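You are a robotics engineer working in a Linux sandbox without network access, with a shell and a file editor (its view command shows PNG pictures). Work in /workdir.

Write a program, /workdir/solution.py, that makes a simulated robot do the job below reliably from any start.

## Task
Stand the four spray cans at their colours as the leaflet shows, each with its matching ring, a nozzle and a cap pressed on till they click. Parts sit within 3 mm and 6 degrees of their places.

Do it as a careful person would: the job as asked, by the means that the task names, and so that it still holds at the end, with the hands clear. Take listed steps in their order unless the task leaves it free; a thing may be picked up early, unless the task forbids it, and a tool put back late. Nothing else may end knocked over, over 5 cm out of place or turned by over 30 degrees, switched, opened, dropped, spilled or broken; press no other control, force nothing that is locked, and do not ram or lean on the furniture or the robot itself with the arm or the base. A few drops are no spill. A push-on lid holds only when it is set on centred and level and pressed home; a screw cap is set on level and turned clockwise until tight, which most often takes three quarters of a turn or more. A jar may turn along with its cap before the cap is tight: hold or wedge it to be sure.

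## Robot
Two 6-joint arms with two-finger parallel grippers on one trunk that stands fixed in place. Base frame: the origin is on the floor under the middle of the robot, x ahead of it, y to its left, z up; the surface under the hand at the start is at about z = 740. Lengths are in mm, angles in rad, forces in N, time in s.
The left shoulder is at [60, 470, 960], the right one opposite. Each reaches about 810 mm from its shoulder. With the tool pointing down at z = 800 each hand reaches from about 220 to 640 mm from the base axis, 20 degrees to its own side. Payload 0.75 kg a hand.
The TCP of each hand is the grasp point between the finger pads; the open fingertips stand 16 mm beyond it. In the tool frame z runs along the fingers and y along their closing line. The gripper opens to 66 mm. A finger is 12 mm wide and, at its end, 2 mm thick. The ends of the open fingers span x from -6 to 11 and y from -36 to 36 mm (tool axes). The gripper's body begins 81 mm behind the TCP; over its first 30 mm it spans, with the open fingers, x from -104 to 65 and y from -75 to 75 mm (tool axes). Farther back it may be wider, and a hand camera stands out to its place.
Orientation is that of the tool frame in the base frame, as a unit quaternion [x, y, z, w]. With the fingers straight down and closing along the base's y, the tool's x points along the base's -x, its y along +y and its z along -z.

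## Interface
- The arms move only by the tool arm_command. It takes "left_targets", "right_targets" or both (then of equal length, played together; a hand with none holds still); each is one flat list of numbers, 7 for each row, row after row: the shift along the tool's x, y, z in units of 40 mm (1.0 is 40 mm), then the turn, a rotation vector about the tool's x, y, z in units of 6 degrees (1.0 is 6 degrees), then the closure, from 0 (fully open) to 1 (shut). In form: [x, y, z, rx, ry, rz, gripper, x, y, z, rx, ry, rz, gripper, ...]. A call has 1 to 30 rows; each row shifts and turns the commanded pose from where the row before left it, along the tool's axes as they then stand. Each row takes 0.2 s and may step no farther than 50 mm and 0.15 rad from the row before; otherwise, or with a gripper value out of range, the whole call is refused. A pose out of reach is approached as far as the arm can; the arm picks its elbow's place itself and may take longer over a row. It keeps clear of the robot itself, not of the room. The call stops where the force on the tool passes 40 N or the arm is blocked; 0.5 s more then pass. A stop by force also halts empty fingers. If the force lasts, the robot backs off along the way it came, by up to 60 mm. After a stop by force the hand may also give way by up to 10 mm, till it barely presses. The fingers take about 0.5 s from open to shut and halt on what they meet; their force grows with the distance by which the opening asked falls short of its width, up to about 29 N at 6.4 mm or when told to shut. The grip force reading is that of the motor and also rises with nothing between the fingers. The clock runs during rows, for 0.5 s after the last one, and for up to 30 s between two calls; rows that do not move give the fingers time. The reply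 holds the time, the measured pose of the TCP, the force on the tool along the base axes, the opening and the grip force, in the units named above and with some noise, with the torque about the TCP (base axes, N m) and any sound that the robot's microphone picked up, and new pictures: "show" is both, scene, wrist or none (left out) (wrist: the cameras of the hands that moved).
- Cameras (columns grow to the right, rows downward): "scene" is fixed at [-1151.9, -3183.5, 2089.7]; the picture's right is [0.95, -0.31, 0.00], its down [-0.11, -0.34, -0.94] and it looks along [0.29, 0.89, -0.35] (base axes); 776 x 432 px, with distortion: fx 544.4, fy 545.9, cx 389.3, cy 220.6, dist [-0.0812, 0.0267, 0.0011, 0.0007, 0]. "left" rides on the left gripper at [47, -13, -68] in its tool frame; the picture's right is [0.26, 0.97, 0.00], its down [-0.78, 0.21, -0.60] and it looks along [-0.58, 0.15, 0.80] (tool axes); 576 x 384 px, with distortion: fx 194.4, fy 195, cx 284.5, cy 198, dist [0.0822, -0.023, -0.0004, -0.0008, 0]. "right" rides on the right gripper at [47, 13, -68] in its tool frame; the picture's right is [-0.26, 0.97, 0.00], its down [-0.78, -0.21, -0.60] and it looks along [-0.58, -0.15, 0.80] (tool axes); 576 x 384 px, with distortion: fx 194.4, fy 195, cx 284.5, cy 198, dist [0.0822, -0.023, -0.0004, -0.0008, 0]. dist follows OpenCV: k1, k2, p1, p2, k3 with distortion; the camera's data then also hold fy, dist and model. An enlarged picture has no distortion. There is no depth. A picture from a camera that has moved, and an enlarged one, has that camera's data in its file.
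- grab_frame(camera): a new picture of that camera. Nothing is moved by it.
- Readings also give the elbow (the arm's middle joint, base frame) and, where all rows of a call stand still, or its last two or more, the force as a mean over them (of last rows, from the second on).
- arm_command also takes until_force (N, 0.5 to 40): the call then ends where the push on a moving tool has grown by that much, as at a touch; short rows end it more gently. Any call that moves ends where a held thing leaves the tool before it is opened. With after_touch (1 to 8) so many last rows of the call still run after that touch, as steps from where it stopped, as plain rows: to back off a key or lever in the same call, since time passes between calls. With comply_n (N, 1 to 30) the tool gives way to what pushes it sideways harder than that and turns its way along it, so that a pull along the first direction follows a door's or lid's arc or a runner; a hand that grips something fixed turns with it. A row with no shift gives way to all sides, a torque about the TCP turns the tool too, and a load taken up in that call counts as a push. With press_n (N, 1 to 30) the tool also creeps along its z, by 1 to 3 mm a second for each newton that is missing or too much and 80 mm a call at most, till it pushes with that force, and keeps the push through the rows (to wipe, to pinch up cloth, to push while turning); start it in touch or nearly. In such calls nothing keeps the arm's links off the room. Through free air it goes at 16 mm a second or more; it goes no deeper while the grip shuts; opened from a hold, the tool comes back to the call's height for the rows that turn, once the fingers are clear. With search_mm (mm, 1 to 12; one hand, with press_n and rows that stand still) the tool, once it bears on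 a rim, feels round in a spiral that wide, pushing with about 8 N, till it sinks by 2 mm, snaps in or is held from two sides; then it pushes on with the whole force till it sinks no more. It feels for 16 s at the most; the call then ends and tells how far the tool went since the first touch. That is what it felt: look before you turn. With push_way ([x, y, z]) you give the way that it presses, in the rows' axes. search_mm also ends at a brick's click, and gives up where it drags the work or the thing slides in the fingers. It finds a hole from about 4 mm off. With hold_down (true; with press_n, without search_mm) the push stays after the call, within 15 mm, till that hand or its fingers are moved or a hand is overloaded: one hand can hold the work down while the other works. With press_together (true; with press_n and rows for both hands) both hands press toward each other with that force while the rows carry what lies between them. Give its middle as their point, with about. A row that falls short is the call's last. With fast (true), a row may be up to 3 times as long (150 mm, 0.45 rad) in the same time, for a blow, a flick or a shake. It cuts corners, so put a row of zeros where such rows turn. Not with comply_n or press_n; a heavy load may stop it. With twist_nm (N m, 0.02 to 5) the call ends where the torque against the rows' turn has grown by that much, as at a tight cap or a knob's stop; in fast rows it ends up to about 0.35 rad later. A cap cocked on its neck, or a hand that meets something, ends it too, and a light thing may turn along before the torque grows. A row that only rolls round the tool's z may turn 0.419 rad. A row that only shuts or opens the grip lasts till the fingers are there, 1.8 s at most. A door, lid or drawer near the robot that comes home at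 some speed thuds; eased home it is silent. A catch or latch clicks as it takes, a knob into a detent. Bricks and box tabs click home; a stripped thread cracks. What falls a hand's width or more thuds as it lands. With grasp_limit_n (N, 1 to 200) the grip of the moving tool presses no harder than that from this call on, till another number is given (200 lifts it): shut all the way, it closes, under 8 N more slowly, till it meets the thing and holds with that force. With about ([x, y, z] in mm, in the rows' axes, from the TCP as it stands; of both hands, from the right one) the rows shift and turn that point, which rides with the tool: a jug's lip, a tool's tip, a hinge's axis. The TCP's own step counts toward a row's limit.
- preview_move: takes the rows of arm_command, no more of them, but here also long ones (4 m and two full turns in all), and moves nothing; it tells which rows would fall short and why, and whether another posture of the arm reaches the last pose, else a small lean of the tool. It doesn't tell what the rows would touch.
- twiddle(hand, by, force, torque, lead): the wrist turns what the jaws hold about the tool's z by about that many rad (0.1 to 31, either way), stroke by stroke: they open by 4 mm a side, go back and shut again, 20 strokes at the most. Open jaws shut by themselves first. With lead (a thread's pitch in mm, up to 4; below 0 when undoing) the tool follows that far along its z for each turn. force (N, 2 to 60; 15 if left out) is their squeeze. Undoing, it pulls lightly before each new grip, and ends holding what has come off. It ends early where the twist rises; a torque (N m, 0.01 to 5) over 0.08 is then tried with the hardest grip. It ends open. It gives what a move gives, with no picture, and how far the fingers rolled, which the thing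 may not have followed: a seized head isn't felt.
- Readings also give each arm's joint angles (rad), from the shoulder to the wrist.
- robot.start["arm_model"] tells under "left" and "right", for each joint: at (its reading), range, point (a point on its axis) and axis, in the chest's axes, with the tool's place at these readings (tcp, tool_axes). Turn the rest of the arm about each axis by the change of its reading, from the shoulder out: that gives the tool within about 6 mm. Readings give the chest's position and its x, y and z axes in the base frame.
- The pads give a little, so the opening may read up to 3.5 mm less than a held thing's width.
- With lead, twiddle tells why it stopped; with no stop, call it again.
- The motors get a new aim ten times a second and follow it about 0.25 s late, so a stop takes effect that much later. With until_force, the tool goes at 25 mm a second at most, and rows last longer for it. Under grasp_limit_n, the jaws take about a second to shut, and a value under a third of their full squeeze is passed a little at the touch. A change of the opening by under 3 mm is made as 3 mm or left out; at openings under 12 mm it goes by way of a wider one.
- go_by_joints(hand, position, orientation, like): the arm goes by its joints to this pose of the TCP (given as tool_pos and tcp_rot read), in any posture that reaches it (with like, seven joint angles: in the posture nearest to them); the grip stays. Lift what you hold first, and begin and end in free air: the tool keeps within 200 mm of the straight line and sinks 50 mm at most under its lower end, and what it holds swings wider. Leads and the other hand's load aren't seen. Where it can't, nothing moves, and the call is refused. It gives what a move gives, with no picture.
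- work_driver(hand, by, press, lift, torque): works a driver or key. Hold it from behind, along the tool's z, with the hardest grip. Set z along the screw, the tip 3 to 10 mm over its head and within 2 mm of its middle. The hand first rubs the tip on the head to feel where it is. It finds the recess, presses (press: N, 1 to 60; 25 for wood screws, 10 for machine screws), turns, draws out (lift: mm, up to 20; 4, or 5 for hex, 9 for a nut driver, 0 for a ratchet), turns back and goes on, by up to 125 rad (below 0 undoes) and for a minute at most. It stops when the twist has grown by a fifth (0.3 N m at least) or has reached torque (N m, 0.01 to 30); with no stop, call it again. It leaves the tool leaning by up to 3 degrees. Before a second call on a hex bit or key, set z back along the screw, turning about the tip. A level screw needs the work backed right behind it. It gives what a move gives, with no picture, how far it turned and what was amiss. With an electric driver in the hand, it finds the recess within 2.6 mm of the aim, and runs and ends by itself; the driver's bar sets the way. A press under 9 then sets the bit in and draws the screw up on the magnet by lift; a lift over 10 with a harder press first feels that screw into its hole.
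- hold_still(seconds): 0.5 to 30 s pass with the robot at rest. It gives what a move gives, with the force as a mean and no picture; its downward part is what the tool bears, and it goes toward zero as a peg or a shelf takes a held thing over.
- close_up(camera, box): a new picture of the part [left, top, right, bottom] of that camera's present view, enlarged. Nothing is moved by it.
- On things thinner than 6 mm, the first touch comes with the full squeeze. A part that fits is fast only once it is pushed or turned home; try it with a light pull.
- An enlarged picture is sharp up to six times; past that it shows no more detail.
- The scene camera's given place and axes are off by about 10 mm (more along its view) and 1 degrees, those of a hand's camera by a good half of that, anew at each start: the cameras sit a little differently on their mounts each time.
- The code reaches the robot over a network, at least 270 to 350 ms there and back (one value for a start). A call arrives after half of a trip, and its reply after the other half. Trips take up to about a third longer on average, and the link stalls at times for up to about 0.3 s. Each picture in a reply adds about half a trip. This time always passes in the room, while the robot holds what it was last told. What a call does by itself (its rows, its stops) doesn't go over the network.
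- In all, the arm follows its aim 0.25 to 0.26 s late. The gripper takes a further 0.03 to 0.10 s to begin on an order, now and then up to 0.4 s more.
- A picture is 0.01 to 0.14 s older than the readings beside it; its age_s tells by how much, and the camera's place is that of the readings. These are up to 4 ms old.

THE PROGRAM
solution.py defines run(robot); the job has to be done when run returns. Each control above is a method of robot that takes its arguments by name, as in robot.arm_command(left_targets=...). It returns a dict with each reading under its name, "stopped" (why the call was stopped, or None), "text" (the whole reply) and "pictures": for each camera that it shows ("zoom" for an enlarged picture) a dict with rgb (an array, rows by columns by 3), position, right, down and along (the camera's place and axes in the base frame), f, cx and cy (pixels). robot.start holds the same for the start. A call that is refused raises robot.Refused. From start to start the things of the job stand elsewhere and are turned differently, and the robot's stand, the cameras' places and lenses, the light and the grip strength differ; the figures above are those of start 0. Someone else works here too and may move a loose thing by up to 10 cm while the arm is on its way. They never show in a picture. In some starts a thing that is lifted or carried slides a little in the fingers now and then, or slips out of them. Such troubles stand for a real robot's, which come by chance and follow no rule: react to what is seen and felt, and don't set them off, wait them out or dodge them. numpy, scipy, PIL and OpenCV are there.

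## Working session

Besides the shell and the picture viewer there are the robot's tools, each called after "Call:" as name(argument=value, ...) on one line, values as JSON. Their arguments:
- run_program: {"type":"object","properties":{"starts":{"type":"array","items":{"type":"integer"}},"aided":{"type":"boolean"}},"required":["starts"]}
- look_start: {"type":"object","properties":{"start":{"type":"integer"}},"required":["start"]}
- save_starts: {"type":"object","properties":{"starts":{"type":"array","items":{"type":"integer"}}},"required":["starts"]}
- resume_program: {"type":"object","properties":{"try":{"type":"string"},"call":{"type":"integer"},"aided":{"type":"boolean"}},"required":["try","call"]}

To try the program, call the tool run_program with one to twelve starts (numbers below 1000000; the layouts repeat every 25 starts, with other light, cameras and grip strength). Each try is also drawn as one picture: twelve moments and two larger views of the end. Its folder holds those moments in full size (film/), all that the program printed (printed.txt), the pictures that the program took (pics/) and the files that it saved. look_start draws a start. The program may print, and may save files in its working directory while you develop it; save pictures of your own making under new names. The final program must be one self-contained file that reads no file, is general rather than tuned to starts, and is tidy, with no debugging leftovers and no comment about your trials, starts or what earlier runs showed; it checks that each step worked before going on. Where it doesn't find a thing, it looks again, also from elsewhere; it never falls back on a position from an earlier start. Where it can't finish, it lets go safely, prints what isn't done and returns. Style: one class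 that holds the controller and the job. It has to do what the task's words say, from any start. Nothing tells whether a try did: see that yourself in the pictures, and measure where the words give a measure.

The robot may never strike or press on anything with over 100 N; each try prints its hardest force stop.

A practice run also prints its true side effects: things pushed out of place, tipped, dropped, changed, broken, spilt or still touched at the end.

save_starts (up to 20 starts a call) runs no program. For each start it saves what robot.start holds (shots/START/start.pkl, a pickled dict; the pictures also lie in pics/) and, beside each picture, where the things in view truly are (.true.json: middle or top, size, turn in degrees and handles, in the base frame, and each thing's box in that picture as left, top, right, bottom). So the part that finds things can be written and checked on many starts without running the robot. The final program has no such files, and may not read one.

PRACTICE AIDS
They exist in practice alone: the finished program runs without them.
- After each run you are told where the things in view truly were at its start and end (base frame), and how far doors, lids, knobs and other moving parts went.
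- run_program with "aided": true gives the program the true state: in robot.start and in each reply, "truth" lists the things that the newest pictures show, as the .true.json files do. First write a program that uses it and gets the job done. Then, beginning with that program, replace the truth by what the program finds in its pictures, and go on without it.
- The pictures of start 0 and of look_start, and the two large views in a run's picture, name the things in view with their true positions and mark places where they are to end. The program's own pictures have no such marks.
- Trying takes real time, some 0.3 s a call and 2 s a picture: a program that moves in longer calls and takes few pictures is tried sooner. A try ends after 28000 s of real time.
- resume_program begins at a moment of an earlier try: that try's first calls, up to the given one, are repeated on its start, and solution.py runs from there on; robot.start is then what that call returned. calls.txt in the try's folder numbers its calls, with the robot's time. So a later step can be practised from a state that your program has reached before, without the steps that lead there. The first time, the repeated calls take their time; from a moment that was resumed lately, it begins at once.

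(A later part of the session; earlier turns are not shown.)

```bash
cd /workdir; cat src/e_find.py src/f_plan.py
```

```text
    # ------------------------------------------------------------------ finding things

    def top_view(self, views):
        """The colours of the table from above, just over the board, as most views see them."""
        points = np.dstack([MAP, np.full(MAP.shape[:2], TABLE_TOP + 14)])
        layers = []
        for view in views:
            pixels = self.project(view, points)
            usable = (sample(view.free, pixels) > 0) & (np.linalg.norm(points - view.origin, axis=2) < 520)
            layers.append(np.where(usable[..., None], sample(view.rgb, pixels), np.float32(np.inf)))
        layers = np.sort(layers, axis=0)
        count = np.isfinite(layers[..., :1]).sum(0)
        rgb = (np.take_along_axis(layers, np.maximum(count - 1, 0)[None] // 2, 0)
               + np.take_along_axis(layers, np.minimum(count // 2, len(views) - 1)[None], 0))[0] / 2
        seen = count[..., 0] >= 2
        rgb[~seen] = 0
        if self.wood is None:
            central = rgb[seen & (np.abs(MAP - [440, 0]) < [120, 300]).all(2)]
            self.wood = np.median(central[central[:, 0] > np.median(central[:, 0])], axis=0)
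        return {name: mask * seen for name, mask in tints(rgb, self.wood).items()}

    def nearest_views(self, views, point, count=7):
        showing = [v for v in views if sample(v.free, self.project(v, point[None]))[0]]
        return sorted(showing, key=lambda v: np.linalg.norm(v.origin - point))[:count]

    def level_at(self, point):
        """The height of the table, the board or the stand's plate at a place."""
        under = [slab for slab in (self.slabs[name] for name in ("table", "board", "plate"))
                 if slab_distance(slab, np.r_[point[:2], slab.centre[2]]) <= 0]
        return max(slab.centre[2] + slab.half[2] for slab in under)

    def stand_guesses(self, masks):
        """Where the sockets may be, each time with the way to their tags: where they were, or beside the tags."""
        guesses = [({c: socket.base for c, socket in self.sockets.items()}, self.to_tags)] if self.sockets else []
        tags = {}
        for colour in COLOURS:
            shapes = [(np.abs(np.sqrt(12 * np.linalg.eigvalsh(np.cov(b.T))) - [20, 66]).sum(), b.mean(0))
                      for b in blobs(masks[colour]) if len(b) > 100]
            if not shapes:
                return guesses
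            tags[colour] = np.r_[min(shapes, key=lambda shape: shape[0])[1], self.table + PLATE_TOP]
        centre = np.mean(list(tags.values()), axis=0)
        along = np.linalg.svd(list(tags.values()) - centre)[2][0]
        order = sorted(COLOURS, key=lambda colour: tags[colour] @ along)
        for to_tags in (np.cross(UP, along), np.cross(along, UP)):
            first = centre - TAG_TO_SOCKET * to_tags - 1.5 * SOCKET_PITCH * along
            guesses.append(({colour: first + i * SOCKET_PITCH * along for i, colour in enumerate(order)}, to_tags))
        return guesses

    def find_stand(self, masks, views):
        """Fit the row of sockets with what stands in them, and forget cans that no longer do; False if not seen."""
        options = []
        for bases, to_tags in self.stand_guesses(masks):
            sockets = [make_thing("socket", base, colour=colour) for colour, base in bases.items()]
            body = sockets + [make_thing(thing.kind, socket.base + HANDLING[thing.kind].seat * UP)
                              for socket in sockets for thing in self.stack(socket.colour)]
            showing = self.nearest_views(views, np.mean(list(bases.values()), axis=0), 10)
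            options.append((self.fit(body, showing, freedoms(np.diag([7, 7, 7]), [UP * 0.04]), body), sockets, to_tags))
        match, sockets, to_tags = max(options, key=lambda option: option[0], default=(0, None, None))
        self.note("stand", [round(o[0], 2) for o in options])
        if match < 0.2:
            return False
        self.sockets = {socket.colour: socket for socket in sockets}
        for socket in sockets:
            socket.axes, stack, can = np.eye(3), self.stack(socket.colour), make_thing("can", socket.base)
            for thing in stack:
                thing.base = socket.base + HANDLING[thing.kind].seat * UP
            showing = self.nearest_views(views, middle(can))
            if stack and self.fit([can], showing, freedoms(np.diag([2, 2, 2])), stack[1:] + sockets) < 0.18:
                self.things = self.others(*stack)
        across = unit(np.cross(UP, sockets[-1].base - sockets[0].base))
        self.to_tags = across * np.sign(across @ to_tags)
        centre = np.mean([socket.base for socket in sockets], axis=0) + 12 * self.to_tags - 10 * UP
        self.slabs["plate"] = make_slab(centre, rot_z(np.arctan2(across[1], across[0])), [96, 330, 20])
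        return True

    def find_furniture(self, masks):
        """Find the board under the stand, and with it the table and the room that the leaflet takes up."""
        self.table = self.sockets[COLOURS[0]].base[2] - PLATE_TOP
        corners = cv2.boxPoints(cv2.minAreaRect(blobs(masks["wood"])[0].astype(np.float32)))
        sides = np.diff(corners[:3], axis=0)
        self.slabs["board"] = make_slab(np.r_[corners.mean(0), self.table], rot_z(np.arctan2(*sides[0, ::-1])),
                                        np.r_[np.linalg.norm(sides, axis=1), 2 * BOARD_THICKNESS])
        self.slabs["table"] = make_slab([500, 0, self.table - 100], np.eye(3), [2000, 2000, 200])
        self.slabs["robot"] = make_slab([ROBOT_FRONT - 200, 0, ROBOT_TOP - 200], np.eye(3), [400, 2000, 400])
        foot = np.r_[np.sort(corners[:, 0])[2:].mean() + LEAFLET_GAP, corners[:, 1].mean(), self.table]
        slope = rot_y(LEAFLET_LEAN)
        self.slabs["leaflet"] = make_slab(foot + slope @ (LEAFLET_ROOM * [0.5, 0, 0.5]), slope, LEAFLET_ROOM)

    def endwise_fits(self, thing, views, ways, others=(), coarse=False):
        """Fits of a thing as it is thought to be and, less a handicap, of a small part turned end over end."""
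        poses = [make_thing(thing.kind, thing.base, thing.axes)] + [upended(thing)] * (thing.kind in SMALL_PARTS)
        return [(self.fit([seen], views, ways, others, coarse=coarse) - 0.04 * i, seen) for i, seen in enumerate(poses)]

    def leaning_fits(self, thing, views, spread):
        """Fits of a part that may lean on an edge, each with its match less a handicap."""
        options = []
        for tilt in ((0.2, 0, 0), (-0.2, 0, 0), (0, 0.2, 0), (0, -0.2, 0)):
            axes = turn(tilt) @ thing.axes
            seen = make_thing(thing.kind, middle(thing) - axes[:, 2] * HEIGHT[thing.kind] / 2, axes)
            ways = freedoms(np.diag([spread, spread, 7]), np.diag([0.25, 0.25, 0])[:2])
            options.append((self.fit([seen], views, ways, tries=4000) - 0.08, seen))
        return options

    def tipped_fits(self, kind, place, views, spread, tilt, sway, lift):
        """Fits of a part tipped by about so many radians, toward all sides, each with its match less a handicap."""
        can = kind == "can"
        back = CAN_BAND_HEIGHT if can else HEIGHT[kind] / 2
        pivot = np.r_[place, self.level_at(place) + RADIUS[kind] * np.sin(tilt) + back * np.cos(tilt) + 0.6 * lift]
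        options = []
        for heading in np.radians(np.arange(0, 360, 30)):
            axes = rot_z(heading) @ rot_y(tilt)
            thing = make_thing(kind, pivot - back * axes[:, 2], axes)
            ways = freedoms(np.diag([spread, spread, 4 + lift]), [UP * 0.3, sway * axes[:, 1]])
            match = self.fit([thing], views, ways, tries=3000 + 200 * lift, pivot=pivot, coarse=can)
            options.append((match - 0.03, thing))
        return options

    def recognise(self, kind, base, views, spread, others):
        """The best fit of a part of that kind near a place, standing or tipped, clear of the others; and its match."""
        def best(options):
            apart = [(match, thing) for match, thing in options
                     if all(thing_distance(other, middle(thing)) > 4 for other in others)]
            return max(apart, key=lambda option: option[0], default=(0.0, None))

        thing, can = make_thing(kind, base), kind == "can"
        options = self.endwise_fits(thing, views, freedoms(np.diag([spread, spread, 4])), coarse=can)
        if not can:
            options += self.leaning_fits(thing, views, spread)
        for pose in TIPPED[kind]:
            if best(options)[0] < (0.3 if can else 0.6):
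                options += self.tipped_fits(kind, base[:2], views, spread, *pose)
        return best(options)

    def coloured(self, ring, views, colour):
        """How much of a ring's slope has the colour in the views; a bare can's shoulder has much the same edges."""
        points = ring.base + np.array([rot_z(angle) for angle in np.radians(HEADINGS)]) @ [22.0, 0.0, 10.0]
        seen = np.array([sample(view.rgb, self.project(view, points)) for view in views])
        return tints(seen, self.wood)[colour].mean()

    def candidates(self, kind, colour, count, masks, views):
        """Fits of a kind of part where the map suggests one, on the board, the table or the stand, and on the cans."""
        mask = masks[colour or {"nozzle": "white", "cap": "dark"}[kind]].copy()
        cells = np.dstack([MAP, np.full(MAP.shape[:2], self.table + 12)])
        for thing in self.things:
            mask[thing_distance(thing, cells) < 3] = 0
        patch, surround = {"can": ((0, 18), (45, 55)), "ring": ((18, 25), (0, 12)), "nozzle": ((0, 6), (14, 20)),
                           "cap": ((0, 16), (32, 40))}[kind]
        board, plate = slab_distance(self.slabs["board"], cells) < 12, slab_distance(self.slabs["plate"], cells) < 3
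        x, y = np.moveaxis(MAP - self.slabs["board"].centre[:2], -1, 0)
        table = ~board & ((x < 0) | (np.abs(y) > LEAFLET_ROOM[1] / 2 + 30))
        for place in (spots(mask * ~plate, board, patch, surround, count + 2)
                      + spots(mask, table, patch, surround, 3) + spots(mask * plate, board, patch, surround, 3)):
            base, spread = np.r_[place, self.level_at(place)], 24 if kind == "can" else 4 + RADIUS[kind] / 3
            yield self.recognise(kind, base, self.nearest_views(views, base + 10 * UP), spread, self.things)
        for stack in map(self.stack, [colour] if colour else COLOURS):
            if 0 < len(stack) == list(HANDLING).index(kind):
                thing = make_thing(kind, stack[0].base + (HANDLING[kind].seat + HANDLING[kind].click / 2) * UP)
                showing = self.nearest_views(views, thing.base)
                if not colour or self.coloured(thing, showing, colour) > 0.3:
                    yield self.fit([thing], showing, freedoms(np.diag([2, 2, 3])), stack), thing

    def find_parts(self, kind, colour, count, masks, views, doubt):
        """Add so many loose parts of a kind to the known things: those that match best, if well enough."""
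        options = []
        for match, thing in self.candidates(kind, colour, count, masks, views):
            self.note("found?", kind, colour, match, thing and thing.base, thing and thing.axes[:, 2])
            if match > CONVINCING[kind] - doubt and all(thing_distance(t, middle(thing)) > 4 for _, t in options):
                options.append((match, thing))
            if sum(match > CONVINCING[kind] + 0.12 for match, _ in options) == count:
                break
        for _, thing in sorted(options, key=lambda option: -option[0])[:count]:
            thing.colour = colour
            if kind == "nozzle":
                self.read_outlet(thing, self.nearest_views(views, thing.base, 12), 0.025, 12)
            self.things.append(thing)

    def missing(self):
        """Kind, colour and number of the parts whose places are not known."""
        wanted = [(kind, colour, 1) for kind in ("ring", "can") for colour in COLOURS]
        wanted += [("nozzle", None, 4), ("cap", None, 4)]
        counts = [(kind, colour, n - sum(t.kind == kind and t.colour == colour for t in self.things))
                  for kind, colour, n in wanted]
        return [entry for entry in counts if entry[2] > 0]

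    def find_missing(self, views, doubt=0.0):
        """Find the stand and then the parts whose places are not known."""
        masks = self.top_view(views)
        if self.find_stand(masks, views) and "board" not in self.slabs:
            self.find_furniture(masks)
        for kind, colour, count in self.missing() if self.sockets else ():
            self.find_parts(kind, colour, count, masks, views, doubt)

    # ------------------------------------------------------------------ planning

    def hand_points(self, hand, width):
        """Points on the hand in the tool frame, fingers first, and how many belong to the fingers."""
        fingers = [[x, side * (width / 2 + y), 16 - 64 * t] for t in np.linspace(0, 1, 6) for side in (1, -1)
                   for x in np.linspace(-27 * t, 11 + 14 * t, 2 + int(2.5 * t)) for y in (0, 2.5 + 23 * t)]
        camera = -13 * SIDE[hand]
        blocks = [((40, 68), (camera - 15, camera + 15), (-60, -95)), ((-30, 30), (-75, 75), (-75, -111)),
                  ((-104, -30), (-30, 30), (-85, -145)), ((-35, 60), (-40, 40), (-111, -200))]
        body = []
        for block in blocks:
            lines = [np.linspace(a, b, int(abs(b - a) / 20) + 2) for a, b in block]
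            grid = np.stack(np.meshgrid(*lines), -1).reshape(-1, 3)
            body.append(grid[sum(np.isin(grid[:, i], block[i]) for i in range(3)) > 0])
        return np.vstack([fingers] + body), len(fingers)

    def gaps(self, points, skip=()):
        """The distance of each point from the things, and from the flat furniture."""
        centre = points.reshape(-1, 3).mean(0)
        spread = np.linalg.norm(points - centre, axis=-1).max() + 100
        near = [t for t in self.things + list(self.sockets.values())
                if all(t is not s for s in skip) and np.linalg.norm(middle(t) - centre) < spread]
        to_things = np.min([thing_distance(t, points) for t in near] + [np.full(points.shape[:-1], 99.0)], axis=0)
        return to_things, np.min([slab_distance(slab, points) for slab in self.slabs.values()], axis=0)

    @staticmethod
    def opening(kind):
        return min(66.0, 2 * RADIUS[kind] + 17)

    @staticmethod
    def grasps(kind, unusual):
        """The usual ways to hold a kind of part, or all ways, each with what speaks against it."""
        holds, leans = (HANDLING[kind].holds, LEANS + FLAT_LEANS) if unusual else (HANDLING[kind].holds[:1], LEANS)
        return [SimpleNamespace(pad=np.array(pad), height=height, lean=lean, cost=2 * (i > 0) + min(lean / 40, 2) ** 2)
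                for i, (pad, height) in enumerate(holds) for lean in leans]

    @staticmethod
    def grasp_pose(thing, grasp, heading):
        axes = thing.axes @ tool_axes(heading, grasp.lean)
        return thing.base + grasp.height * thing.axes[:, 2] - axes @ grasp.pad, axes

    def pose_cost(self, hand, thing, position, axes, skip, slack=0.0):
        """How awkward a pose of the hand round the thing is; infinite where it is off limits by more than the slack."""
        raised = position + HANDLING[thing.kind].rise * UP
        reach = max(self.reach(hand, position, axes), self.reach(hand, raised, axes))
        if not 230 < reach < 588 + slack or axes[2, 2] > -0.15 or abs(axes[2, 1]) > 0.6:
            return np.inf
        high = self.inverse(hand, raised, axes)
        low = self.inverse(hand, position, axes, high)
        bend, strain = min(abs(low[4]), high[4] * np.sign(low[4])), max(self.strain(low), self.strain(high))
        if bend < 0.25 - slack / 60 or abs(low[3] - high[3]) > 0.5 + slack / 60 or strain > 100:
            return np.inf
        points, fingers = self.hand_shapes[hand, thing.kind]
        points = position + points @ axes.T
        to_things, to_slabs = self.gaps(points, skip)
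        to_slabs[:fingers] += 10
        gap = min(to_things.min(), to_slabs.min() - 6, thing_distance(thing, points[fingers:]).min())
        if gap < 2.5 - slack:
            return np.inf
        tried = sum(np.exp(np.trace(axes @ failed.T) - 3) ** 4 for place, failed in self.failed_grasps
                    if np.linalg.norm(place - position) < 20)
        return (strain + 12 * tried + 2 * abs(axes[2, 1]) + (max(reach - 530, 0) / 25) ** 2
                + (max(18 - gap, 0) / 6) ** 2 + (max(0.5 - bend, 0) / 0.2) ** 2)

    def grasp_costs(self, thing, grasps, skip):
        """The cost of holding the thing where it is, by hand, grasp and heading."""
        return np.array([[[self.pose_cost(hand, thing, *self.grasp_pose(thing, grasp, heading), skip) + grasp.cost / 2
                           for heading in HEADINGS] for grasp in grasps] for hand in HANDS])

    def stops(self, thing, axes, counts):
        """Roomy places on the board for the part with those axes: so many for both hands, the left and the right."""
        board, radius = self.slabs["board"], RADIUS[thing.kind]
        spine = np.outer(np.linspace(-0.5, 0.5, 5), axes[:, 2] * [1, 1, 0]) * HEIGHT[thing.kind]
        places = []
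        for x in range(260, 540, 20):
            for y in range(-380, 381, 20):
                feet = spine + [x, y, self.table + BOARD_THICKNESS]
                room = min(self.gaps(feet + 5 * UP, [thing])[0].min(), slab_distance(self.slabs["plate"], feet).min())
                on_board = (np.abs((feet - board.centre) @ board.axes) < board.half - radius - 8)[:, :2].all()
                if on_board and room > radius + 12:
                    places.append((feet[0], (max(radius + 45 - room, 0) / 12) ** 2))
        chosen = []
        for hands, count in zip((HANDS, HANDS[:1], HANDS[1:]), counts):
            def cost(place):
                return place[1] + abs(max(np.linalg.norm(place[0] - self.shoulder[hand]) for hand in hands) - 450) / 50

            for _ in range(count):
                free = [place for place in places if all(np.linalg.norm(place[0] - other) > 35 for other in chosen)]
                chosen += [point for point, _ in sorted(free, key=cost)[:1]]
        return [make_thing(thing.kind, point + UP * radius * (1 - axes[2, 2]), axes) for point in chosen]

    def plan(self, thing, goal, unusual):
        """The first of the moves that take a part to its goal most easily, by way of up to three stops.

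        Costs are kept for each turn of the part about its own axis: a nozzle has to arrive with none, and with
        its outlet clear of the fingers."""
        def moves(source, target):
            return source[..., None] + target[..., TURNED]

        grasps = self.grasps(thing.kind, unusual)
        picks = self.grasp_costs(thing, grasps, [thing])
        places, costs = [goal], [self.grasp_costs(goal, grasps, [thing])]
        to_go = [np.zeros(len(HEADINGS))]
        if thing.kind == "nozzle":
            to_go[0][1:] = np.inf
            costs[0] += OUTLET_COST
        if (moves(picks, costs[0]) + to_go[0]).min() > 8 and np.isfinite(picks).any():
            places += self.stops(thing, np.eye(3), (8, unusual, unusual))
            for heading in np.radians(range(0, 360, 45)) if unusual else ():
                places += self.stops(thing, rot_z(heading) @ rot_y(np.pi / 2), (1, 1, 1))
            costs += [self.grasp_costs(stop, grasps, [thing]) for stop in places[1:]]
            to_go += [np.full(len(HEADINGS), np.inf) for _ in places[1:]]
            steps = [[moves(source, target).min((0, 1, 2)) for target in costs] for source in costs[1:]]
            for _ in range(3):
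                to_go[1:] = 3 + (np.array(steps)[:, :, None] + np.array(to_go)[:, TURNED]).min((1, 3))
        totals = np.array([moves(picks, target) + rest for target, rest in zip(costs, to_go)])
        place, hand, grasp, pick, spin = np.unravel_index(totals.argmin(), totals.shape)
        end = make_thing(thing.kind, places[place].base, places[place].axes @ rot_z(np.radians(HEADINGS[spin])))
        return SimpleNamespace(cost=totals.min(), thing=thing, goal=end, last=place == 0, hand=HANDS[hand],
                               grasp=grasps[grasp], heading=HEADINGS[pick])

    def choose_move(self, things, goal):
        """The first good move that takes one of the things toward the goal, or else the best; None if there is none."""
        moves = []
        for unusual in (False, True):
            for thing in things:
                moves.append(self.plan(thing, goal, unusual))
                if moves[-1].cost < 22:
                    return moves[-1]
        return min((move for move in moves if np.isfinite(move.cost)), key=lambda move: move.cost, default=None)

    def within_reach(self, hand, position, axes):
        """The position, drawn in toward the shoulder if the arm would be all but straight there."""
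        inward = unit((self.shoulder[hand] - position + axes[:, 2] * WRIST_TO_TCP) * [1, 1, 0])
        return position + inward * max(self.reach(hand, position, axes) - 580, 0)

    def way_clear(self, hand, start, end):
        """Whether the hand and what it holds keep off everything while the joints turn evenly from start to end."""
        points, held = self.hand_points(hand, max(self.width(hand), 66 * (1 - self.closure[hand])))[0], self.held[hand]
        if held:
            points = np.vstack([points, held.grip[0] + hull_points(held.kind) @ held.grip[1].T])
        poses = [self.forward(hand, q) for q in np.linspace(start, end, int(np.abs(end - start).max() / 0.05) + 2)]
        swept = np.array([position + points @ axes.T for position, axes in poses])
        loose_cans = not all(self.stack(colour) for colour in COLOURS)
        far = np.linalg.norm((poses[0][0] - poses[-1][0])[:2]) > 40
        if loose_cans and far and not held and swept[..., 2].min() < self.table + HEIGHT["can"] + 24:
            return False
        return min(gap.min() for gap in self.gaps(swept, [held])) > 18

    def ways(self, hand, start, end):
        """Series of postures from start to end: the direct one, then for a loaded hand some by way of a third."""
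        yield [start, end]
        if self.held[hand] and self.way_clear(hand, start, start) and self.way_clear(hand, end, end):
            half = (start + end) / 2
            centre = (self.forward(hand, start)[0] + self.forward(hand, end)[0]) / 2
            axes = self.forward(hand, half)[1]
            for shift in DETOURS:
                position = centre + np.r_[shift, 0]
                via = self.inverse(hand, position, axes, half)
                if (position[0] > ROBOT_FRONT + 70 and 230 < self.reach(hand, position, axes) < 580
                        and self.strain(via) < 100 and np.abs(via - half).max() < 0.6 and self.way_clear(hand, via, via)):
                    yield [start, via, end]

    def travel(self, hand, position, axes, descend=True):
        """Go to a pose: straight up till a way is clear, across and straight down; False if that fails."""
        ends = [self.pose(hand), (position, axes)]
        up, down = [self.joints(hand)], [self.inverse(hand, position, axes)]
        clear = None
        for height in np.arange(min(ends[0][0][2], position[2]), 1080, 12):
            for column, (end, facing) in zip((up, down), ends):
                if height > end[2] + 3:
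                    above = self.within_reach(hand, np.r_[end[:2], height], facing)
                    column.append(self.inverse(hand, above, facing, column[-1]))
            clear = next((way for way in self.ways(hand, up[-1], down[-1])
                          if not self.slabs or all(self.way_clear(hand, *leg) for leg in zip(way, way[1:]))), None)
            if clear:
                break
        legs = [(self.follow, up[1:])] + [(self.swing, q) for q in (clear or [up[-1], down[-1]])[1:]]
        legs += [(self.follow, down[-2::-1])] * descend
        return all(go(hand, way) for go, way in legs if len(way))

    def go(self, hand, position, axes):
        """Take the empty hand to a pose, setting out anew from wherever it halts."""
        return any(self.travel(hand, position, axes) for _ in range(3))
```

```bash
cd /workdir; cat src/g_handle.py src/h_job.py src/z_run.py; cat dev/harness.py dev/e4.py
```

```text
    # ------------------------------------------------------------------ measuring from close by

    def others(self, *things):
        return [t for t in self.things if all(t is not thing for thing in things)]

    @staticmethod
    def frame_points(thing):
        """Points that a close picture of the thing has to hold: all of it, or the top of a standing can."""
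        points = hull_points(thing.kind)
        if thing.kind == "can" and thing.axes[2, 2] > 0.8:
            points = points[points[:, 2] > 90]
        points = thing.base + points @ thing.axes.T
        return np.vstack([points + 7 * step for step in np.vstack([np.eye(3), -np.eye(3)])])

    def read_outlet(self, nozzle, views, redness, width):
        """Turn the nozzle's axes so that x goes through its outlet; False unless that shows so red and so wide."""
        turned = nozzle.axes @ np.array([rot_z(angle) for angle in np.radians(range(360))])
        points, red, count = nozzle.base + turned @ OUTLET, 0.0, 0
        for view in views:
            r, g, b = (sample(view.rgb, self.project(view, points)) * (WOOD / self.wood)).T
            shown = ((unit(view.origin - points) * turned[:, :, 0]).sum(1) > 0.1) & ~self.behind_fingers(view, points)
            red, count = red + shown * np.maximum((r + b) / 2 - g, 0) / np.maximum(r, 60), count + shown
        red = red / (count + 0.5)
        contrast = np.minimum(red - 0.4 * red.max(), 0.4 * red.max()) * (count > 0)
        covered = sum(np.roll(contrast, step) for step in range(-OUTLET_HALF_WIDTH, OUTLET_HALF_WIDTH + 1))
        self.note("outlet", red.max(), covered.argmax(), (contrast > 0).sum())
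        if red.max() < redness or (contrast > 0).sum() < width:
            return False
        nozzle.axes = turned[covered.argmax()]
        return True

    def locate(self, hand, thing):
        """Measure a thing at rest in a close picture; False if it is not where it was."""
        view = self.look_closely(hand, self.frame_points(thing))
        others = self.others(thing)
        turns = [] if abs(thing.axes[2, 2]) > 0.9999 else 0.12 * thing.axes.T[:2]
        options = self.endwise_fits(thing, [view], freedoms(np.diag([8, 8, 5]), turns), others)
        if thing.kind in SMALL_PARTS and max(match for match, _ in options) < 0.6:
            options.append(self.recognise(thing.kind, middle(thing) - UP * HEIGHT[thing.kind] / 2, [view], 10, others))
        match, seen = max(options, key=lambda option: option[0])
        self.note("locate", thing.kind, match, seen.base - thing.base, seen.axes[:, 2], view=view, things=[seen])
        if match < 0.35:
            return False
        thing.base, thing.axes = seen.base, seen.axes
        if thing.kind == "nozzle" and not self.read_outlet(thing, [view], 0.1, 15):
            x, y, _ = (view.origin - thing.base) @ thing.axes
            if x > 0.3 * abs(y):
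                thing.axes = thing.axes @ rot_z(np.arctan2(-y, -x))
        return True

    def carry_along(self, hand, position, axes):
        """Put the held part where the tool's pose has it."""
        thing = self.held[hand]
        thing.base, thing.axes = position + axes @ thing.grip[0], axes @ thing.grip[1]

    def measure_held(self, hand, view, with_outlet):
        """Measure how the part sits between the fingers, near where it was or else slid farther."""
        thing = self.held[hand]
        self.carry_along(hand, view.tcp, view.tool)
        x, y, z = view.tool.T
        roll = np.cross(y, thing.axes[:, 2]) * (0.02 if thing.kind == "can" else 0.09)
        options = []
        for slide, tilt, handicap in ((4, 0.04, 0.0), (14, 0.35, 0.05)):
            seen = make_thing(thing.kind, thing.base, thing.axes)
            match = self.fit([seen], [view], freedoms([slide * x, 3 * y, slide * z], [tilt * y, roll]),
                             tries=900 * slide, pivot=view.tcp + view.tool @ thing.pad)
            options.append((match - handicap, seen))
        match, seen = max(options, key=lambda option: option[0])
        self.note("held", thing.kind, options[0][0], options[1][0], (seen.base - thing.base) @ view.tool, seen.axes[:, 2], view=view, things=[seen])
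        if match < 0.25 or with_outlet and not self.read_outlet(seen, [view], 0.12, 27):
            return False
        thing.grip = (seen.base - view.tcp) @ view.tool, view.tool.T @ seen.axes
        self.carry_along(hand, view.tcp, view.tool)
        return True

    # ------------------------------------------------------------------ handling

    def pick(self, move):
        """Look at the part from above, take it and lift it. Tells "held", "turned", "gone" or "missed"."""
        hand, thing, how = move.hand, move.thing, HANDLING[move.thing.kind]
        self.grip(hand, 1 - self.opening(thing.kind) / 66, rows=1)
        position, planned = self.grasp_pose(thing, move.grasp, move.heading)
        if not (self.go(hand, position + how.rise * UP, planned) and self.locate(hand, thing)):
            return "gone"
        position, axes = self.grasp_pose(thing, move.grasp, move.heading)
        if np.linalg.norm(turn_between(planned, axes)) > 0.3:
            return "turned"
        if np.linalg.norm((position - self.pose(hand)[0])[:2]) > 3:
            self.line(hand, position + 0.8 * how.rise * UP, axes)
        if not (self.line(hand, position + (3 - how.slack) * UP, axes)
                and self.settle(hand, position, axes, 1.5, how.slack)):
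            self.line(hand, position + how.rise * UP, axes)
            return "missed"
        self.note("at part", self.pose(hand)[0] - position)
        self.grip(hand, 1.0, rows=5)
        position, axes = self.pose(hand)
        offset = (thing.base - position) @ axes
        offset[1] -= (middle(thing) - position) @ axes[:, 1]
        thing.grip, thing.pad = (offset, axes.T @ thing.axes), move.grasp.pad
        self.held[hand] = thing
        self.note("gripped", self.width(hand))
        if not self.holding(hand):
            self.release(hand)
            return "missed"
        self.line(hand, position + 25 * UP, axes)
        return "held"

    def placing_pose(self, hand, goal):
        """The tool's pose that has the held part at the goal."""
        offset, held_axes = self.held[hand].grip
        axes = goal.axes @ held_axes.T
        return goal.base - axes @ offset, axes

    def can_place(self, hand, goal, slack):
        return np.isfinite(self.pose_cost(hand, goal, *self.placing_pose(hand, goal), [self.held[hand]], slack))

    def lower(self, hand, position, axes, enough):
        """Lower the hand step by step till it is that little above a pose, or bears; tells how far above it is."""
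        above, stalls = self.pose(hand)[0][2] - position[2], 0
        while above > enough and stalls < 2:
            moved_on = self.line(hand, position + max(above - 7, -3.0) * UP, axes)
            before, above = above, self.pose(hand)[0][2] - position[2]
            stalls = 2 if not moved_on else stalls + 1 if before - above < 0.7 else 0
            self.rep(hand, position, axes, "  lower")
        return above

    def press(self, hand, axes, forces):
        """Push straight down, harder step by step, till there is a click or the hand sinks too far.

        The arm is a spring: it is aimed at where the same force as a weight would take it."""
        clicks, anchor = self.clicks, self.pose(hand)[0]
        aim = anchor.copy()
        for force in forces:
            aim[2] = self.pose(hand)[0][2] - 1
            q = self.inverse(hand, aim, axes, self.joints(hand))
            moved_on = self.send(hand, [self.motor_pose(hand, q, force)] * 3)
            self.rep(hand, anchor, axes, "  press %d" % force)
            if self.clicks > clicks or not moved_on or anchor[2] - self.pose(hand)[0][2] > 9:
                break
            aim += np.clip(0.7 * (anchor - self.pose(hand)[0]), -3, 3)

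    def release(self, hand):
        """Stop pushing, open the fingers and draw them up and away."""
        self.carry_along(hand, *self.pose(hand))
        thing, self.held[hand] = self.held[hand], None
        self.send(hand, [self.motor_pose(hand, self.joints(hand))] * 2)
        self.grip(hand, 1 - self.opening(thing.kind) / 66, rows=4)
        position, axes = self.pose(hand)
        self.line(hand, position + HANDLING[thing.kind].rise * UP, axes)

    def set_down(self, hand):
        """Lower whatever is still between the fingers on to what lies under it, and let go."""
        position, axes = self.pose(hand)
        if self.width(hand) > 5:
            self.lower(hand, np.r_[position[:2], self.table + 18], axes, 0.0)
        self.release(hand)

    def stack(self, colour):
        """The can of a colour and the parts that are on it."""
        return [t for kind in HANDLING for t in self.things if t.kind == kind and t.done == colour]

    def outlet_hidden(self, hand):
        """Whether the hand holds a nozzle with its outlet turned away from the hand's camera."""
        thing = self.held[hand]
        return thing.kind == "nozzle" and (self.mount[hand][0] - thing.grip[0]) @ thing.grip[1][:, 0] < 0

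    def show_outlet(self, hand):
        """Hold the nozzle up to the other hand's camera and read there where its outlet points; False if that fails."""
        nozzle, other, s = self.held[hand], HANDS[hand == "left"], SIDE[hand]
        shown, axes = make_thing("nozzle", SHOWING_PLACE, rot_z(-s * np.pi / 2)), tool_axes(75 * s, 20)
        if not (self.hover(hand, shown, 0) and self.take_aim(hand, shown, [])):
            return False
        self.parked.discard(other)
        self.grip(other, 0.0, rows=1)
        self.go(other, SHOWING_PLACE + SHOWING_DISTANCE * unit(axes @ self.mount[other][0]), axes)
        self.carry_along(hand, *self.pose(hand))
        seen = make_thing("nozzle", nozzle.base, nozzle.axes)
        view = self.look_closely(other, self.frame_points(seen))
        match = self.fit([seen], [view], freedoms(np.diag([7, 7, 7])), tries=6000)
        self.note("shown", match, seen.base - nozzle.base, view=view, things=[seen])
        read = match > 0.3 and self.read_outlet(seen, [view], 0.12, 27)
        nozzle.grip = nozzle.grip[0], self.pose(hand)[1].T @ seen.axes
        self.take_turn(hand)
        return read

    def take_aim(self, hand, goal, stack):
        """Measure the held part and the can under it from the same place; False if either is not seen."""
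        thing = self.held[hand]
        self.carry_along(hand, *self.pose(hand))
        view = self.look(hand) if thing.kind == "can" else self.look_closely(hand, self.frame_points(thing))
        if not self.measure_held(hand, view, stack and thing.kind == "nozzle" and not self.outlet_hidden(hand)):
            return False
        if stack:
            view = self.look_closely(hand, np.vstack([self.frame_points(t) for t in stack]))
            seen = [make_thing(t.kind, t.base, t.axes) for t in stack]
            match = self.fit(seen, [view], freedoms(np.diag([6, 6, 4])), seen + [thing])
            shift = seen[0].base - stack[0].base
            self.note("target", match, shift, view=view, things=seen + [thing])
            if match < 0.3:
                return False
            for t in stack + [goal]:
                t.base = t.base + shift
        return True

    def hover(self, hand, goal, height):
        """Bring the held part so high over the goal, turned if the hand needs that; False if it does not get there."""
        for spin in sorted(HEADINGS - 180, key=abs)[:1 if goal.kind == "nozzle" else None]:
            turned = make_thing(goal.kind, goal.base, goal.axes @ rot_z(np.radians(spin)))
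            if self.can_place(hand, turned, 6.0):
                goal.axes = turned.axes
                break
        else:
            return False
        position, axes = self.placing_pose(hand, goal)
        for _ in range(3):
            if not self.holding(hand):
                break
            here, facing = self.pose(hand)
            if np.linalg.norm((position - here)[:2]) < 20 and np.linalg.norm(turn_between(facing, axes)) < 0.4:
                return self.line(hand, position + height * UP, axes)
            self.travel(hand, position + (height + 7) * UP, axes)
        return False

    def approach(self, hand, goal):
        """Carry the held part low over the board to just before the stand, where the hand has room for that."""
        to_robot = -np.sign(self.to_tags[0]) * self.to_tags
        for distance in PORCHES:
            place = np.r_[(goal.base + distance * to_robot)[:2], self.table + BOARD_THICKNESS + 22]
            porch = make_thing(goal.kind, place, goal.axes)
            if np.linalg.norm((self.pose(hand)[0] - goal.base)[:2]) < distance + 30:
                break
            if self.can_place(hand, porch, 0.0):
                self.travel(hand, *self.placing_pose(hand, porch), descend=False)
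                break

    def put(self, hand, goal):
        """Set the held part down at a free place; False, with the hand still shut, if that fails."""
        thing = self.held[hand]
        if not self.hover(hand, goal, 14):
            return False
        self.take_aim(hand, goal, [])
        position, axes = self.placing_pose(hand, goal)
        self.settle(hand, position + 6 * UP, axes, 3.0, 3.0)
        if self.lower(hand, position, axes, -0.5) > 5 or not self.holding(hand):
            return False
        self.release(hand)
        thing.base, thing.axes = goal.base, goal.axes
        return True

    def insert(self, hand, goal, stack):
        """Put the held can into its socket, or press the held part on a can; True once it is home.

        A part that goes over the can but does not click is left there; otherwise the hand stays shut."""
        thing, clicks = self.held[hand], self.clicks
        how = HANDLING[thing.kind]
        if self.outlet_hidden(hand) and not self.show_outlet(hand):
            return False
        self.approach(hand, goal)
        if not (self.holding(hand) and (stack or self.take_aim(hand, goal, []))):
            return False
        for farther, aside in AIM_OFFSETS:
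            if not (self.hover(hand, goal, how.overlap + 13) and self.take_aim(hand, goal, stack)):
                return False
            position, axes = self.placing_pose(hand, goal)
            away = unit(axes @ (thing.pad - self.mount[hand][0]) * [1, 1, 0])
            position += farther * away + aside * np.cross(UP, away)
            self.settle(hand, position + (how.overlap + 5) * UP, axes, how.aim, 3.0)
            self.rep(hand, position, axes, "hover")
            enough = how.click if stack else -0.5
            down = self.holding(hand) and self.lower(hand, position, axes, enough) < enough + (3 if stack else 8)
            if down and stack and self.clicks == clicks:
                self.press(hand, axes, how.forces)
            if down and (self.clicks > clicks or thing.kind != "nozzle"):
                self.release(hand)
                if stack and self.clicks == clicks:
                    return False
                thing.base, thing.axes = goal.base, goal.axes
                return True
        return False

    # ------------------------------------------------------------------ the job

    def take_turn(self, hand):
        """Have every other hand parked out of the way."""
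        for other in HANDS:
            if other != hand and other not in self.parked:
                if self.go(other, PARKING * [1, SIDE[other], 1], tool_axes(0, 5)):
                    self.parked.add(other)
        self.parked.discard(hand)

    def survey(self, shift):
        """Pictures of both hands from the viewing stations, moved by a shift where there is room."""
        views = []
        for hand in HANDS:
            self.take_turn(hand)
            self.grip(hand, 0.0, rows=1)
            s = SIDE[hand]
            for *place, heading, lean, roll in STATIONS:
                axes = tool_axes(s * heading, lean, s * roll)
                position = self.within_reach(hand, np.add(place, shift) * [1, s, 1], axes)
                if self.slabs and min(map(np.min, self.gaps(position + self.hand_shapes[hand, "can"][0] @ axes.T))) < 25:
                    continue
                self.travel(hand, position, axes)
                views.append(self.look(hand))
        return views

    def take_stock(self, lost=None):
        """Find the stand and all loose parts anew, looking again from elsewhere while some are missing."""
        self.things = self.others(lost)
        for attempt, shift in enumerate(SURVEY_SHIFTS):
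            views = self.survey(np.multiply(shift, [bool(self.slabs), 1, 1]))
            if not self.sockets:
                self.calibrate(views)
            if attempt == 0:
                self.things = [t for t in self.things if t.done]
            self.find_missing(views, 0.03 * attempt)
            self.note("missing", self.missing())
            if len(self.missing()) <= self.given_up:
                return
        self.given_up = len(self.missing())

    def seated(self, hand, thing, under):
        """Whether a picture shows the part at its seat."""
        seen = self.locate(hand, thing)
        self.note("seated", thing.base - under.base - HANDLING[thing.kind].seat * UP)
        return seen and np.linalg.norm(thing.base - under.base - HANDLING[thing.kind].seat * UP) < 7

    def make_move(self, move, colour):
        """Take a part to the move's goal, which is the place of a colour if one is given.

        False if things are no longer known to be where they are thought to be."""
        hand, thing, goal = move.hand, move.thing, move.goal
        stack = self.stack(colour) if colour else []
        self.take_turn(hand)
        if colour and not stack:
            socket = self.sockets[colour]
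            if not (self.go(hand, socket.base + 75 * UP, self.grasp_pose(goal, move.grasp, move.heading)[1])
                    and self.locate(hand, socket)):
                return False
            goal.base = socket.base
        outcome = self.pick(move)
        self.note("pick", outcome)
        origin = make_thing(thing.kind, thing.base, thing.axes)
        if outcome == "missed":
            self.failed_grasps.append(self.grasp_pose(thing, move.grasp, move.heading))
            return self.locate(hand, thing)
        if outcome != "held":
            return outcome == "turned"
        arrived = self.insert(hand, goal, stack) if colour else self.put(hand, goal)
        self.note("delivered", arrived)
        self.tell(thing.colour or thing.kind)
        if self.held[hand]:
            if not self.put(hand, origin):
                self.set_down(hand)
            return False
        if arrived and colour and (stack or self.seated(hand, thing, self.sockets[colour])):
            thing.done = colour
            return True
        return arrived and not colour or self.locate(hand, thing)

    def advance(self, kind, colour):
        """Make the next move that brings a part toward its place at a colour; False if there is none."""
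        under = self.sockets[colour] if kind == "can" else self.stack(colour)[0]
        facing = rot_z(np.arctan2(self.to_tags[1], self.to_tags[0]))
        goal = make_thing(kind, under.base + HANDLING[kind].seat * UP, facing)
        loose = [t for t in self.things if t.kind == kind and not t.done and t.colour in (colour, None)]
        loose.sort(key=lambda t: (t is not self.last_moved, np.linalg.norm(t.base - goal.base)))
        move = self.choose_move(loose, goal)
        if not move:
            self.note("NO PLAN", kind, colour, [t.base for t in loose])
            return False
        self.note("PLAN", kind, colour, move.cost, move.hand, move.grasp.height, move.grasp.lean, move.heading, 0, move.thing.base, move.goal.base, move.goal.axes[:, 2], move.last)
        self.last_moved = move.thing
        if not self.make_move(move, colour if move.last else None):
            self.take_stock(move.thing)
        return True

    def assemble(self):
        """Work through the leaflet's steps, in each from the middle sockets outward; then again for what is left."""
        order = sorted(COLOURS, key=lambda colour: abs(self.sockets[colour].base[1]))
        for step, kind in 2 * list(enumerate(HANDLING)):
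            for again in (False, True):
                waiting = [colour for colour in order if len(self.stack(colour)) == step]
                if waiting and again:
                    self.take_stock()
                for colour in waiting:
                    for _ in range(8):
                        if len(self.stack(colour)) != step or not self.advance(kind, colour):
                            break

    def finish(self):
        """Set down anything still held, take the hands clear and tell what is left undone."""
        with suppress(self.robot.Refused):
            for hand in HANDS:
                if self.held[hand]:
                    self.set_down(hand)
            self.take_turn(None)
        lacking = [f"{kind} at {colour}" for colour in COLOURS for kind in list(HANDLING)[len(self.stack(colour)):]]
        print("Not done: " + ", ".join(lacking) if lacking else "All four cans are complete.")


def run(robot):
    job = SprayCanJob(robot)
    try:
        job.take_stock()
        if job.sockets:
            job.assemble()
    except robot.Refused as refusal:
        print("The robot refused a command:", refusal)
    finally:
        job.finish()


import pickle,time,os,traceback
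np.set_printoptions(precision=2,suppress=True,linewidth=220)
LOG=open('log.txt','w')
def say(*a): print(*a,file=LOG,flush=True)
class Dev(SprayCanJob):
    def __init__(s,robot):
        super().__init__(robot); s.views=[]; s.truth={}; s.ncall=0
    def call(s,name,**k):
        o=super().call(name,**k); s.ncall+=1
        ex=[l for l in o['text'].split('\n') if l and not l.startswith(('left_','right_','time_s','chest','pictures','truth','left joints','right joints','head pan','taken','stops so far')) and 'times; it has' not in l]
        if ex: say('   !',s.ncall,name,ex)
        if o.get('stopped'): say('   ! STOPPED',s.ncall,name,o['stopped'])
        if 'truth' in o: s.truth=o['truth']
        for h in HANDS:
            if s.held[h] and not s.holding(h): say('   ! NOT HOLDING',s.ncall,h,s.width(h),s.pose(h)[0])
        return o
    def make_view(s,h,p):
        v=super().make_view(h,p); v.truth=s.truth; v.things=[SimpleNamespace(**t.__dict__) for t in s.things]; v.n=len(s.views); v.call=s.ncall; s.views.append(v); return v
    def note(s,*a,view=None,things=()):
        say('[%d t%.0f]'%(s.ncall,s.state['time_s']),*[round(float(x),2) if isinstance(x,(float,np.floating)) else x for x in a],'' if view is None else 'v%d'%view.n)
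        if view is not None:
            im=np.ascontiguousarray(view.rgb[...,::-1])
            for t in things:
                for u in s.project(view,s.visible_edges([t],view,s.others(t) if 0 else [])[0]): cv2.circle(im,tuple(np.round(u*16).astype(int)),12,(0,255,0),-1,cv2.LINE_AA,4)
            cv2.imwrite('fit_%03d_%s.jpg'%(view.n,a[0].split()[0]),im)
    def find_missing(s,views,*a):
        super().find_missing(views,*a)
        T={}
        for v in views:
            for t in v.truth: T[t['name'],tuple(t['centre'])]=t
        for t in T.values():
            k=t['name'].split()[-1]
            if k in HANDLING:
                m=[x for x in s.things if x.kind==k and np.linalg.norm(middle(x)-t['centre'])<14]
                tilt=np.degrees(np.arccos(np.clip(m[0].axes[2,2],-1,1))) if m else None
                if t['tilt']>3 or not m or tilt>8: say('   ODD',t['name'],t['centre'],'tilt',t['tilt'],'found',tilt and round(tilt))
    def test_offset(s,*a): return 0
    def tell(s,name):
        for t in s.truth:
            if name in t['name']: say('   truth',t['name'],t['centre'],'tilt',t.get('tilt'),'yaw',t.get('yaw'))
    def rep(s,h,p=None,R=None,tag=''):
        P,A=s.pose(h)
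        say(tag,s.ncall,'t%.1f'%s.state['time_s'],h[0],P if p is None else P-p,'' if R is None else np.degrees(turn_between(R,A)),'F',s.state[h+'_contact_force'],'w',s.width(h),s.state[h+'_grip_force'])
    def dump(s):
        for v in s.views: v.__dict__.pop('edges',None)
        pickle.dump(dict(views=s.views,errors=s.errors,mount=s.mount,start=s.robot.start),open('views.pkl','wb'))
    def find(s,name):
        return [np.array(t['centre']) for t in s.truth if name in t['name']]
def run(robot):
    j=Dev(robot)
    try: experiment(j)
    except Exception: say(traceback.format_exc()); print('CRASH')
    j.dump(); print('stacks',{c:len(j.stack(c)) for c in COLOURS},'cpu',round(time.process_time()))
def experiment(j):
    j.take_stock()
    for h in HANDS: e=j.errors[h]; say(h,np.degrees(e[:6]),e[6:9],np.degrees(e[9:]))
    j.assemble(); j.finish()
```

```bash
cd /workdir; grep -n -E "PLAN nozzle|shown|outlet|NOT HOLD|delivered|STOPPED|thud|missing" runs/026_start2/log.txt | head -80; ls runs/026_start2 | grep -v fit_ ; ls runs/026_start2 | grep shown
```

```text
14:[64 t80] outlet 0.11 67 40 
15:[64 t80] outlet 0.06 181 43 
16:[64 t80] outlet 0.08 178 35 
17:[64 t80] outlet 0.1 184 39 
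25:[64 t80] missing [] 
41:[99 t186] delivered True 
55:[125 t237] delivered True 
74:[160 t306] delivered True 
94:[196 t375] delivered True 
113:[234 t458] delivered True 
135:[271 t542] delivered True 
155:[305 t610] delivered True 
174:[338 t680] delivered True 
195:[372 t747] delivered True 
198:[372 t747] PLAN nozzle yellow 15.44 right 9 44 20 0 [331.49 -38.17 749.69] [509.15   7.38 887.34] [0. 0. 1.] True 
200:[376 t757] outlet 0.0 0 0 
205:[387 t776] shown 0.7 [-0.3  -1.15  0.87] v66
206:[387 t776] outlet 0.27 355 42 
249:[476 t933] delivered False 
269:[545 t1023] outlet 0.07 183 43 
270:[545 t1023] outlet 0.05 179 36 
271:[545 t1023] outlet 0.06 182 43 
278:[545 t1023] missing [('nozzle', None, 1)] 
293:[609 t1133] missing [('nozzle', None, 1)] 
305:[673 t1240] outlet 0.12 113 167 
308:[673 t1240] missing [] 
309:[673 t1240] PLAN nozzle yellow 16.99 left 9 38 350 0 [300.    82.69 749.55] [506.78   5.21 886.45] [0. 0. 1.] True 
311:[677 t1276] outlet 0.0 0 2 
316:[690 t1300] shown 0.63 [ 0.02  0.09 -1.99] v175
317:[690 t1300] outlet 0.28 2 40 
363:[782 t1462] delivered False 
381:[850 t1550] outlet 0.06 181 40 
382:[850 t1550] outlet 0.07 185 43 
390:[850 t1550] missing [('nozzle', None, 2)] 
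403:[914 t1659] missing [('nozzle', None, 2)] 
416:[978 t1760] outlet 0.15 68 166 
420:[978 t1760] missing [('nozzle', None, 1)] 
421:[978 t1760] PLAN nozzle yellow 21.83 left 9 32 350 0 [302.29  22.06 749.55] [507.74   4.68 886.4 ] [0. 0. 1.] True 
423:[982 t1796] outlet 0.0 0 2 
428:[996 t1822] shown 0.61 [-0.08 -0.4  -1.75] v284
429:[996 t1822] outlet 0.28 358 38 
440:[1028 t1883] delivered True 
445:[1028 t1883] PLAN nozzle red 20.01 left 9 5 180 0 [298.24 142.53 750.29] [320.    40.   749.41] [0. 0. 1.] False 
447:[1032 t1893] outlet 0.23 1 36 
456:[1050 t1930] delivered True 
461:[1050 t1930] PLAN nozzle red 12.64 right 9 25 10 0 [320.    40.   749.41] [514.45 -75.25 884.72] [0. 0. 1.] True 
463:[1055 t1941] outlet 0.0 0 0 
468:[1067 t1962] shown 0.59 [-1.02 -0.41  1.6 ] v291
469:[1067 t1962] outlet 0.26 359 39 
482:[1093 t2012] delivered True 
487:[1093 t2012] NO PLAN nozzle green [array([194.21, -44.11, 745.02])] 
488:[1093 t2012] NO PLAN nozzle blue [array([194.21, -44.11, 745.02])] 
504:[1158 t2098] missing [('nozzle', None, 2)] 
505:[1158 t2098] NO PLAN nozzle green [] 
506:[1158 t2098] NO PLAN nozzle blue [] 
523:[1187 t2196] delivered True 
543:[1222 t2265] delivered True 
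547:[1222 t2265] NO PLAN nozzle green [] 
548:[1222 t2265] NO PLAN nozzle blue [] 
561:[1288 t2349] missing [('nozzle', None, 2)] 
562:[1288 t2349] NO PLAN nozzle green [] 
563:[1288 t2349] NO PLAN nozzle blue [] 
calls.txt
film
film.png
log.txt
pics
printed.txt
solution.py
views.pkl
fit_066_shown.jpg
fit_175_shown.jpg
fit_284_shown.jpg
fit_291_shown.jpg
```

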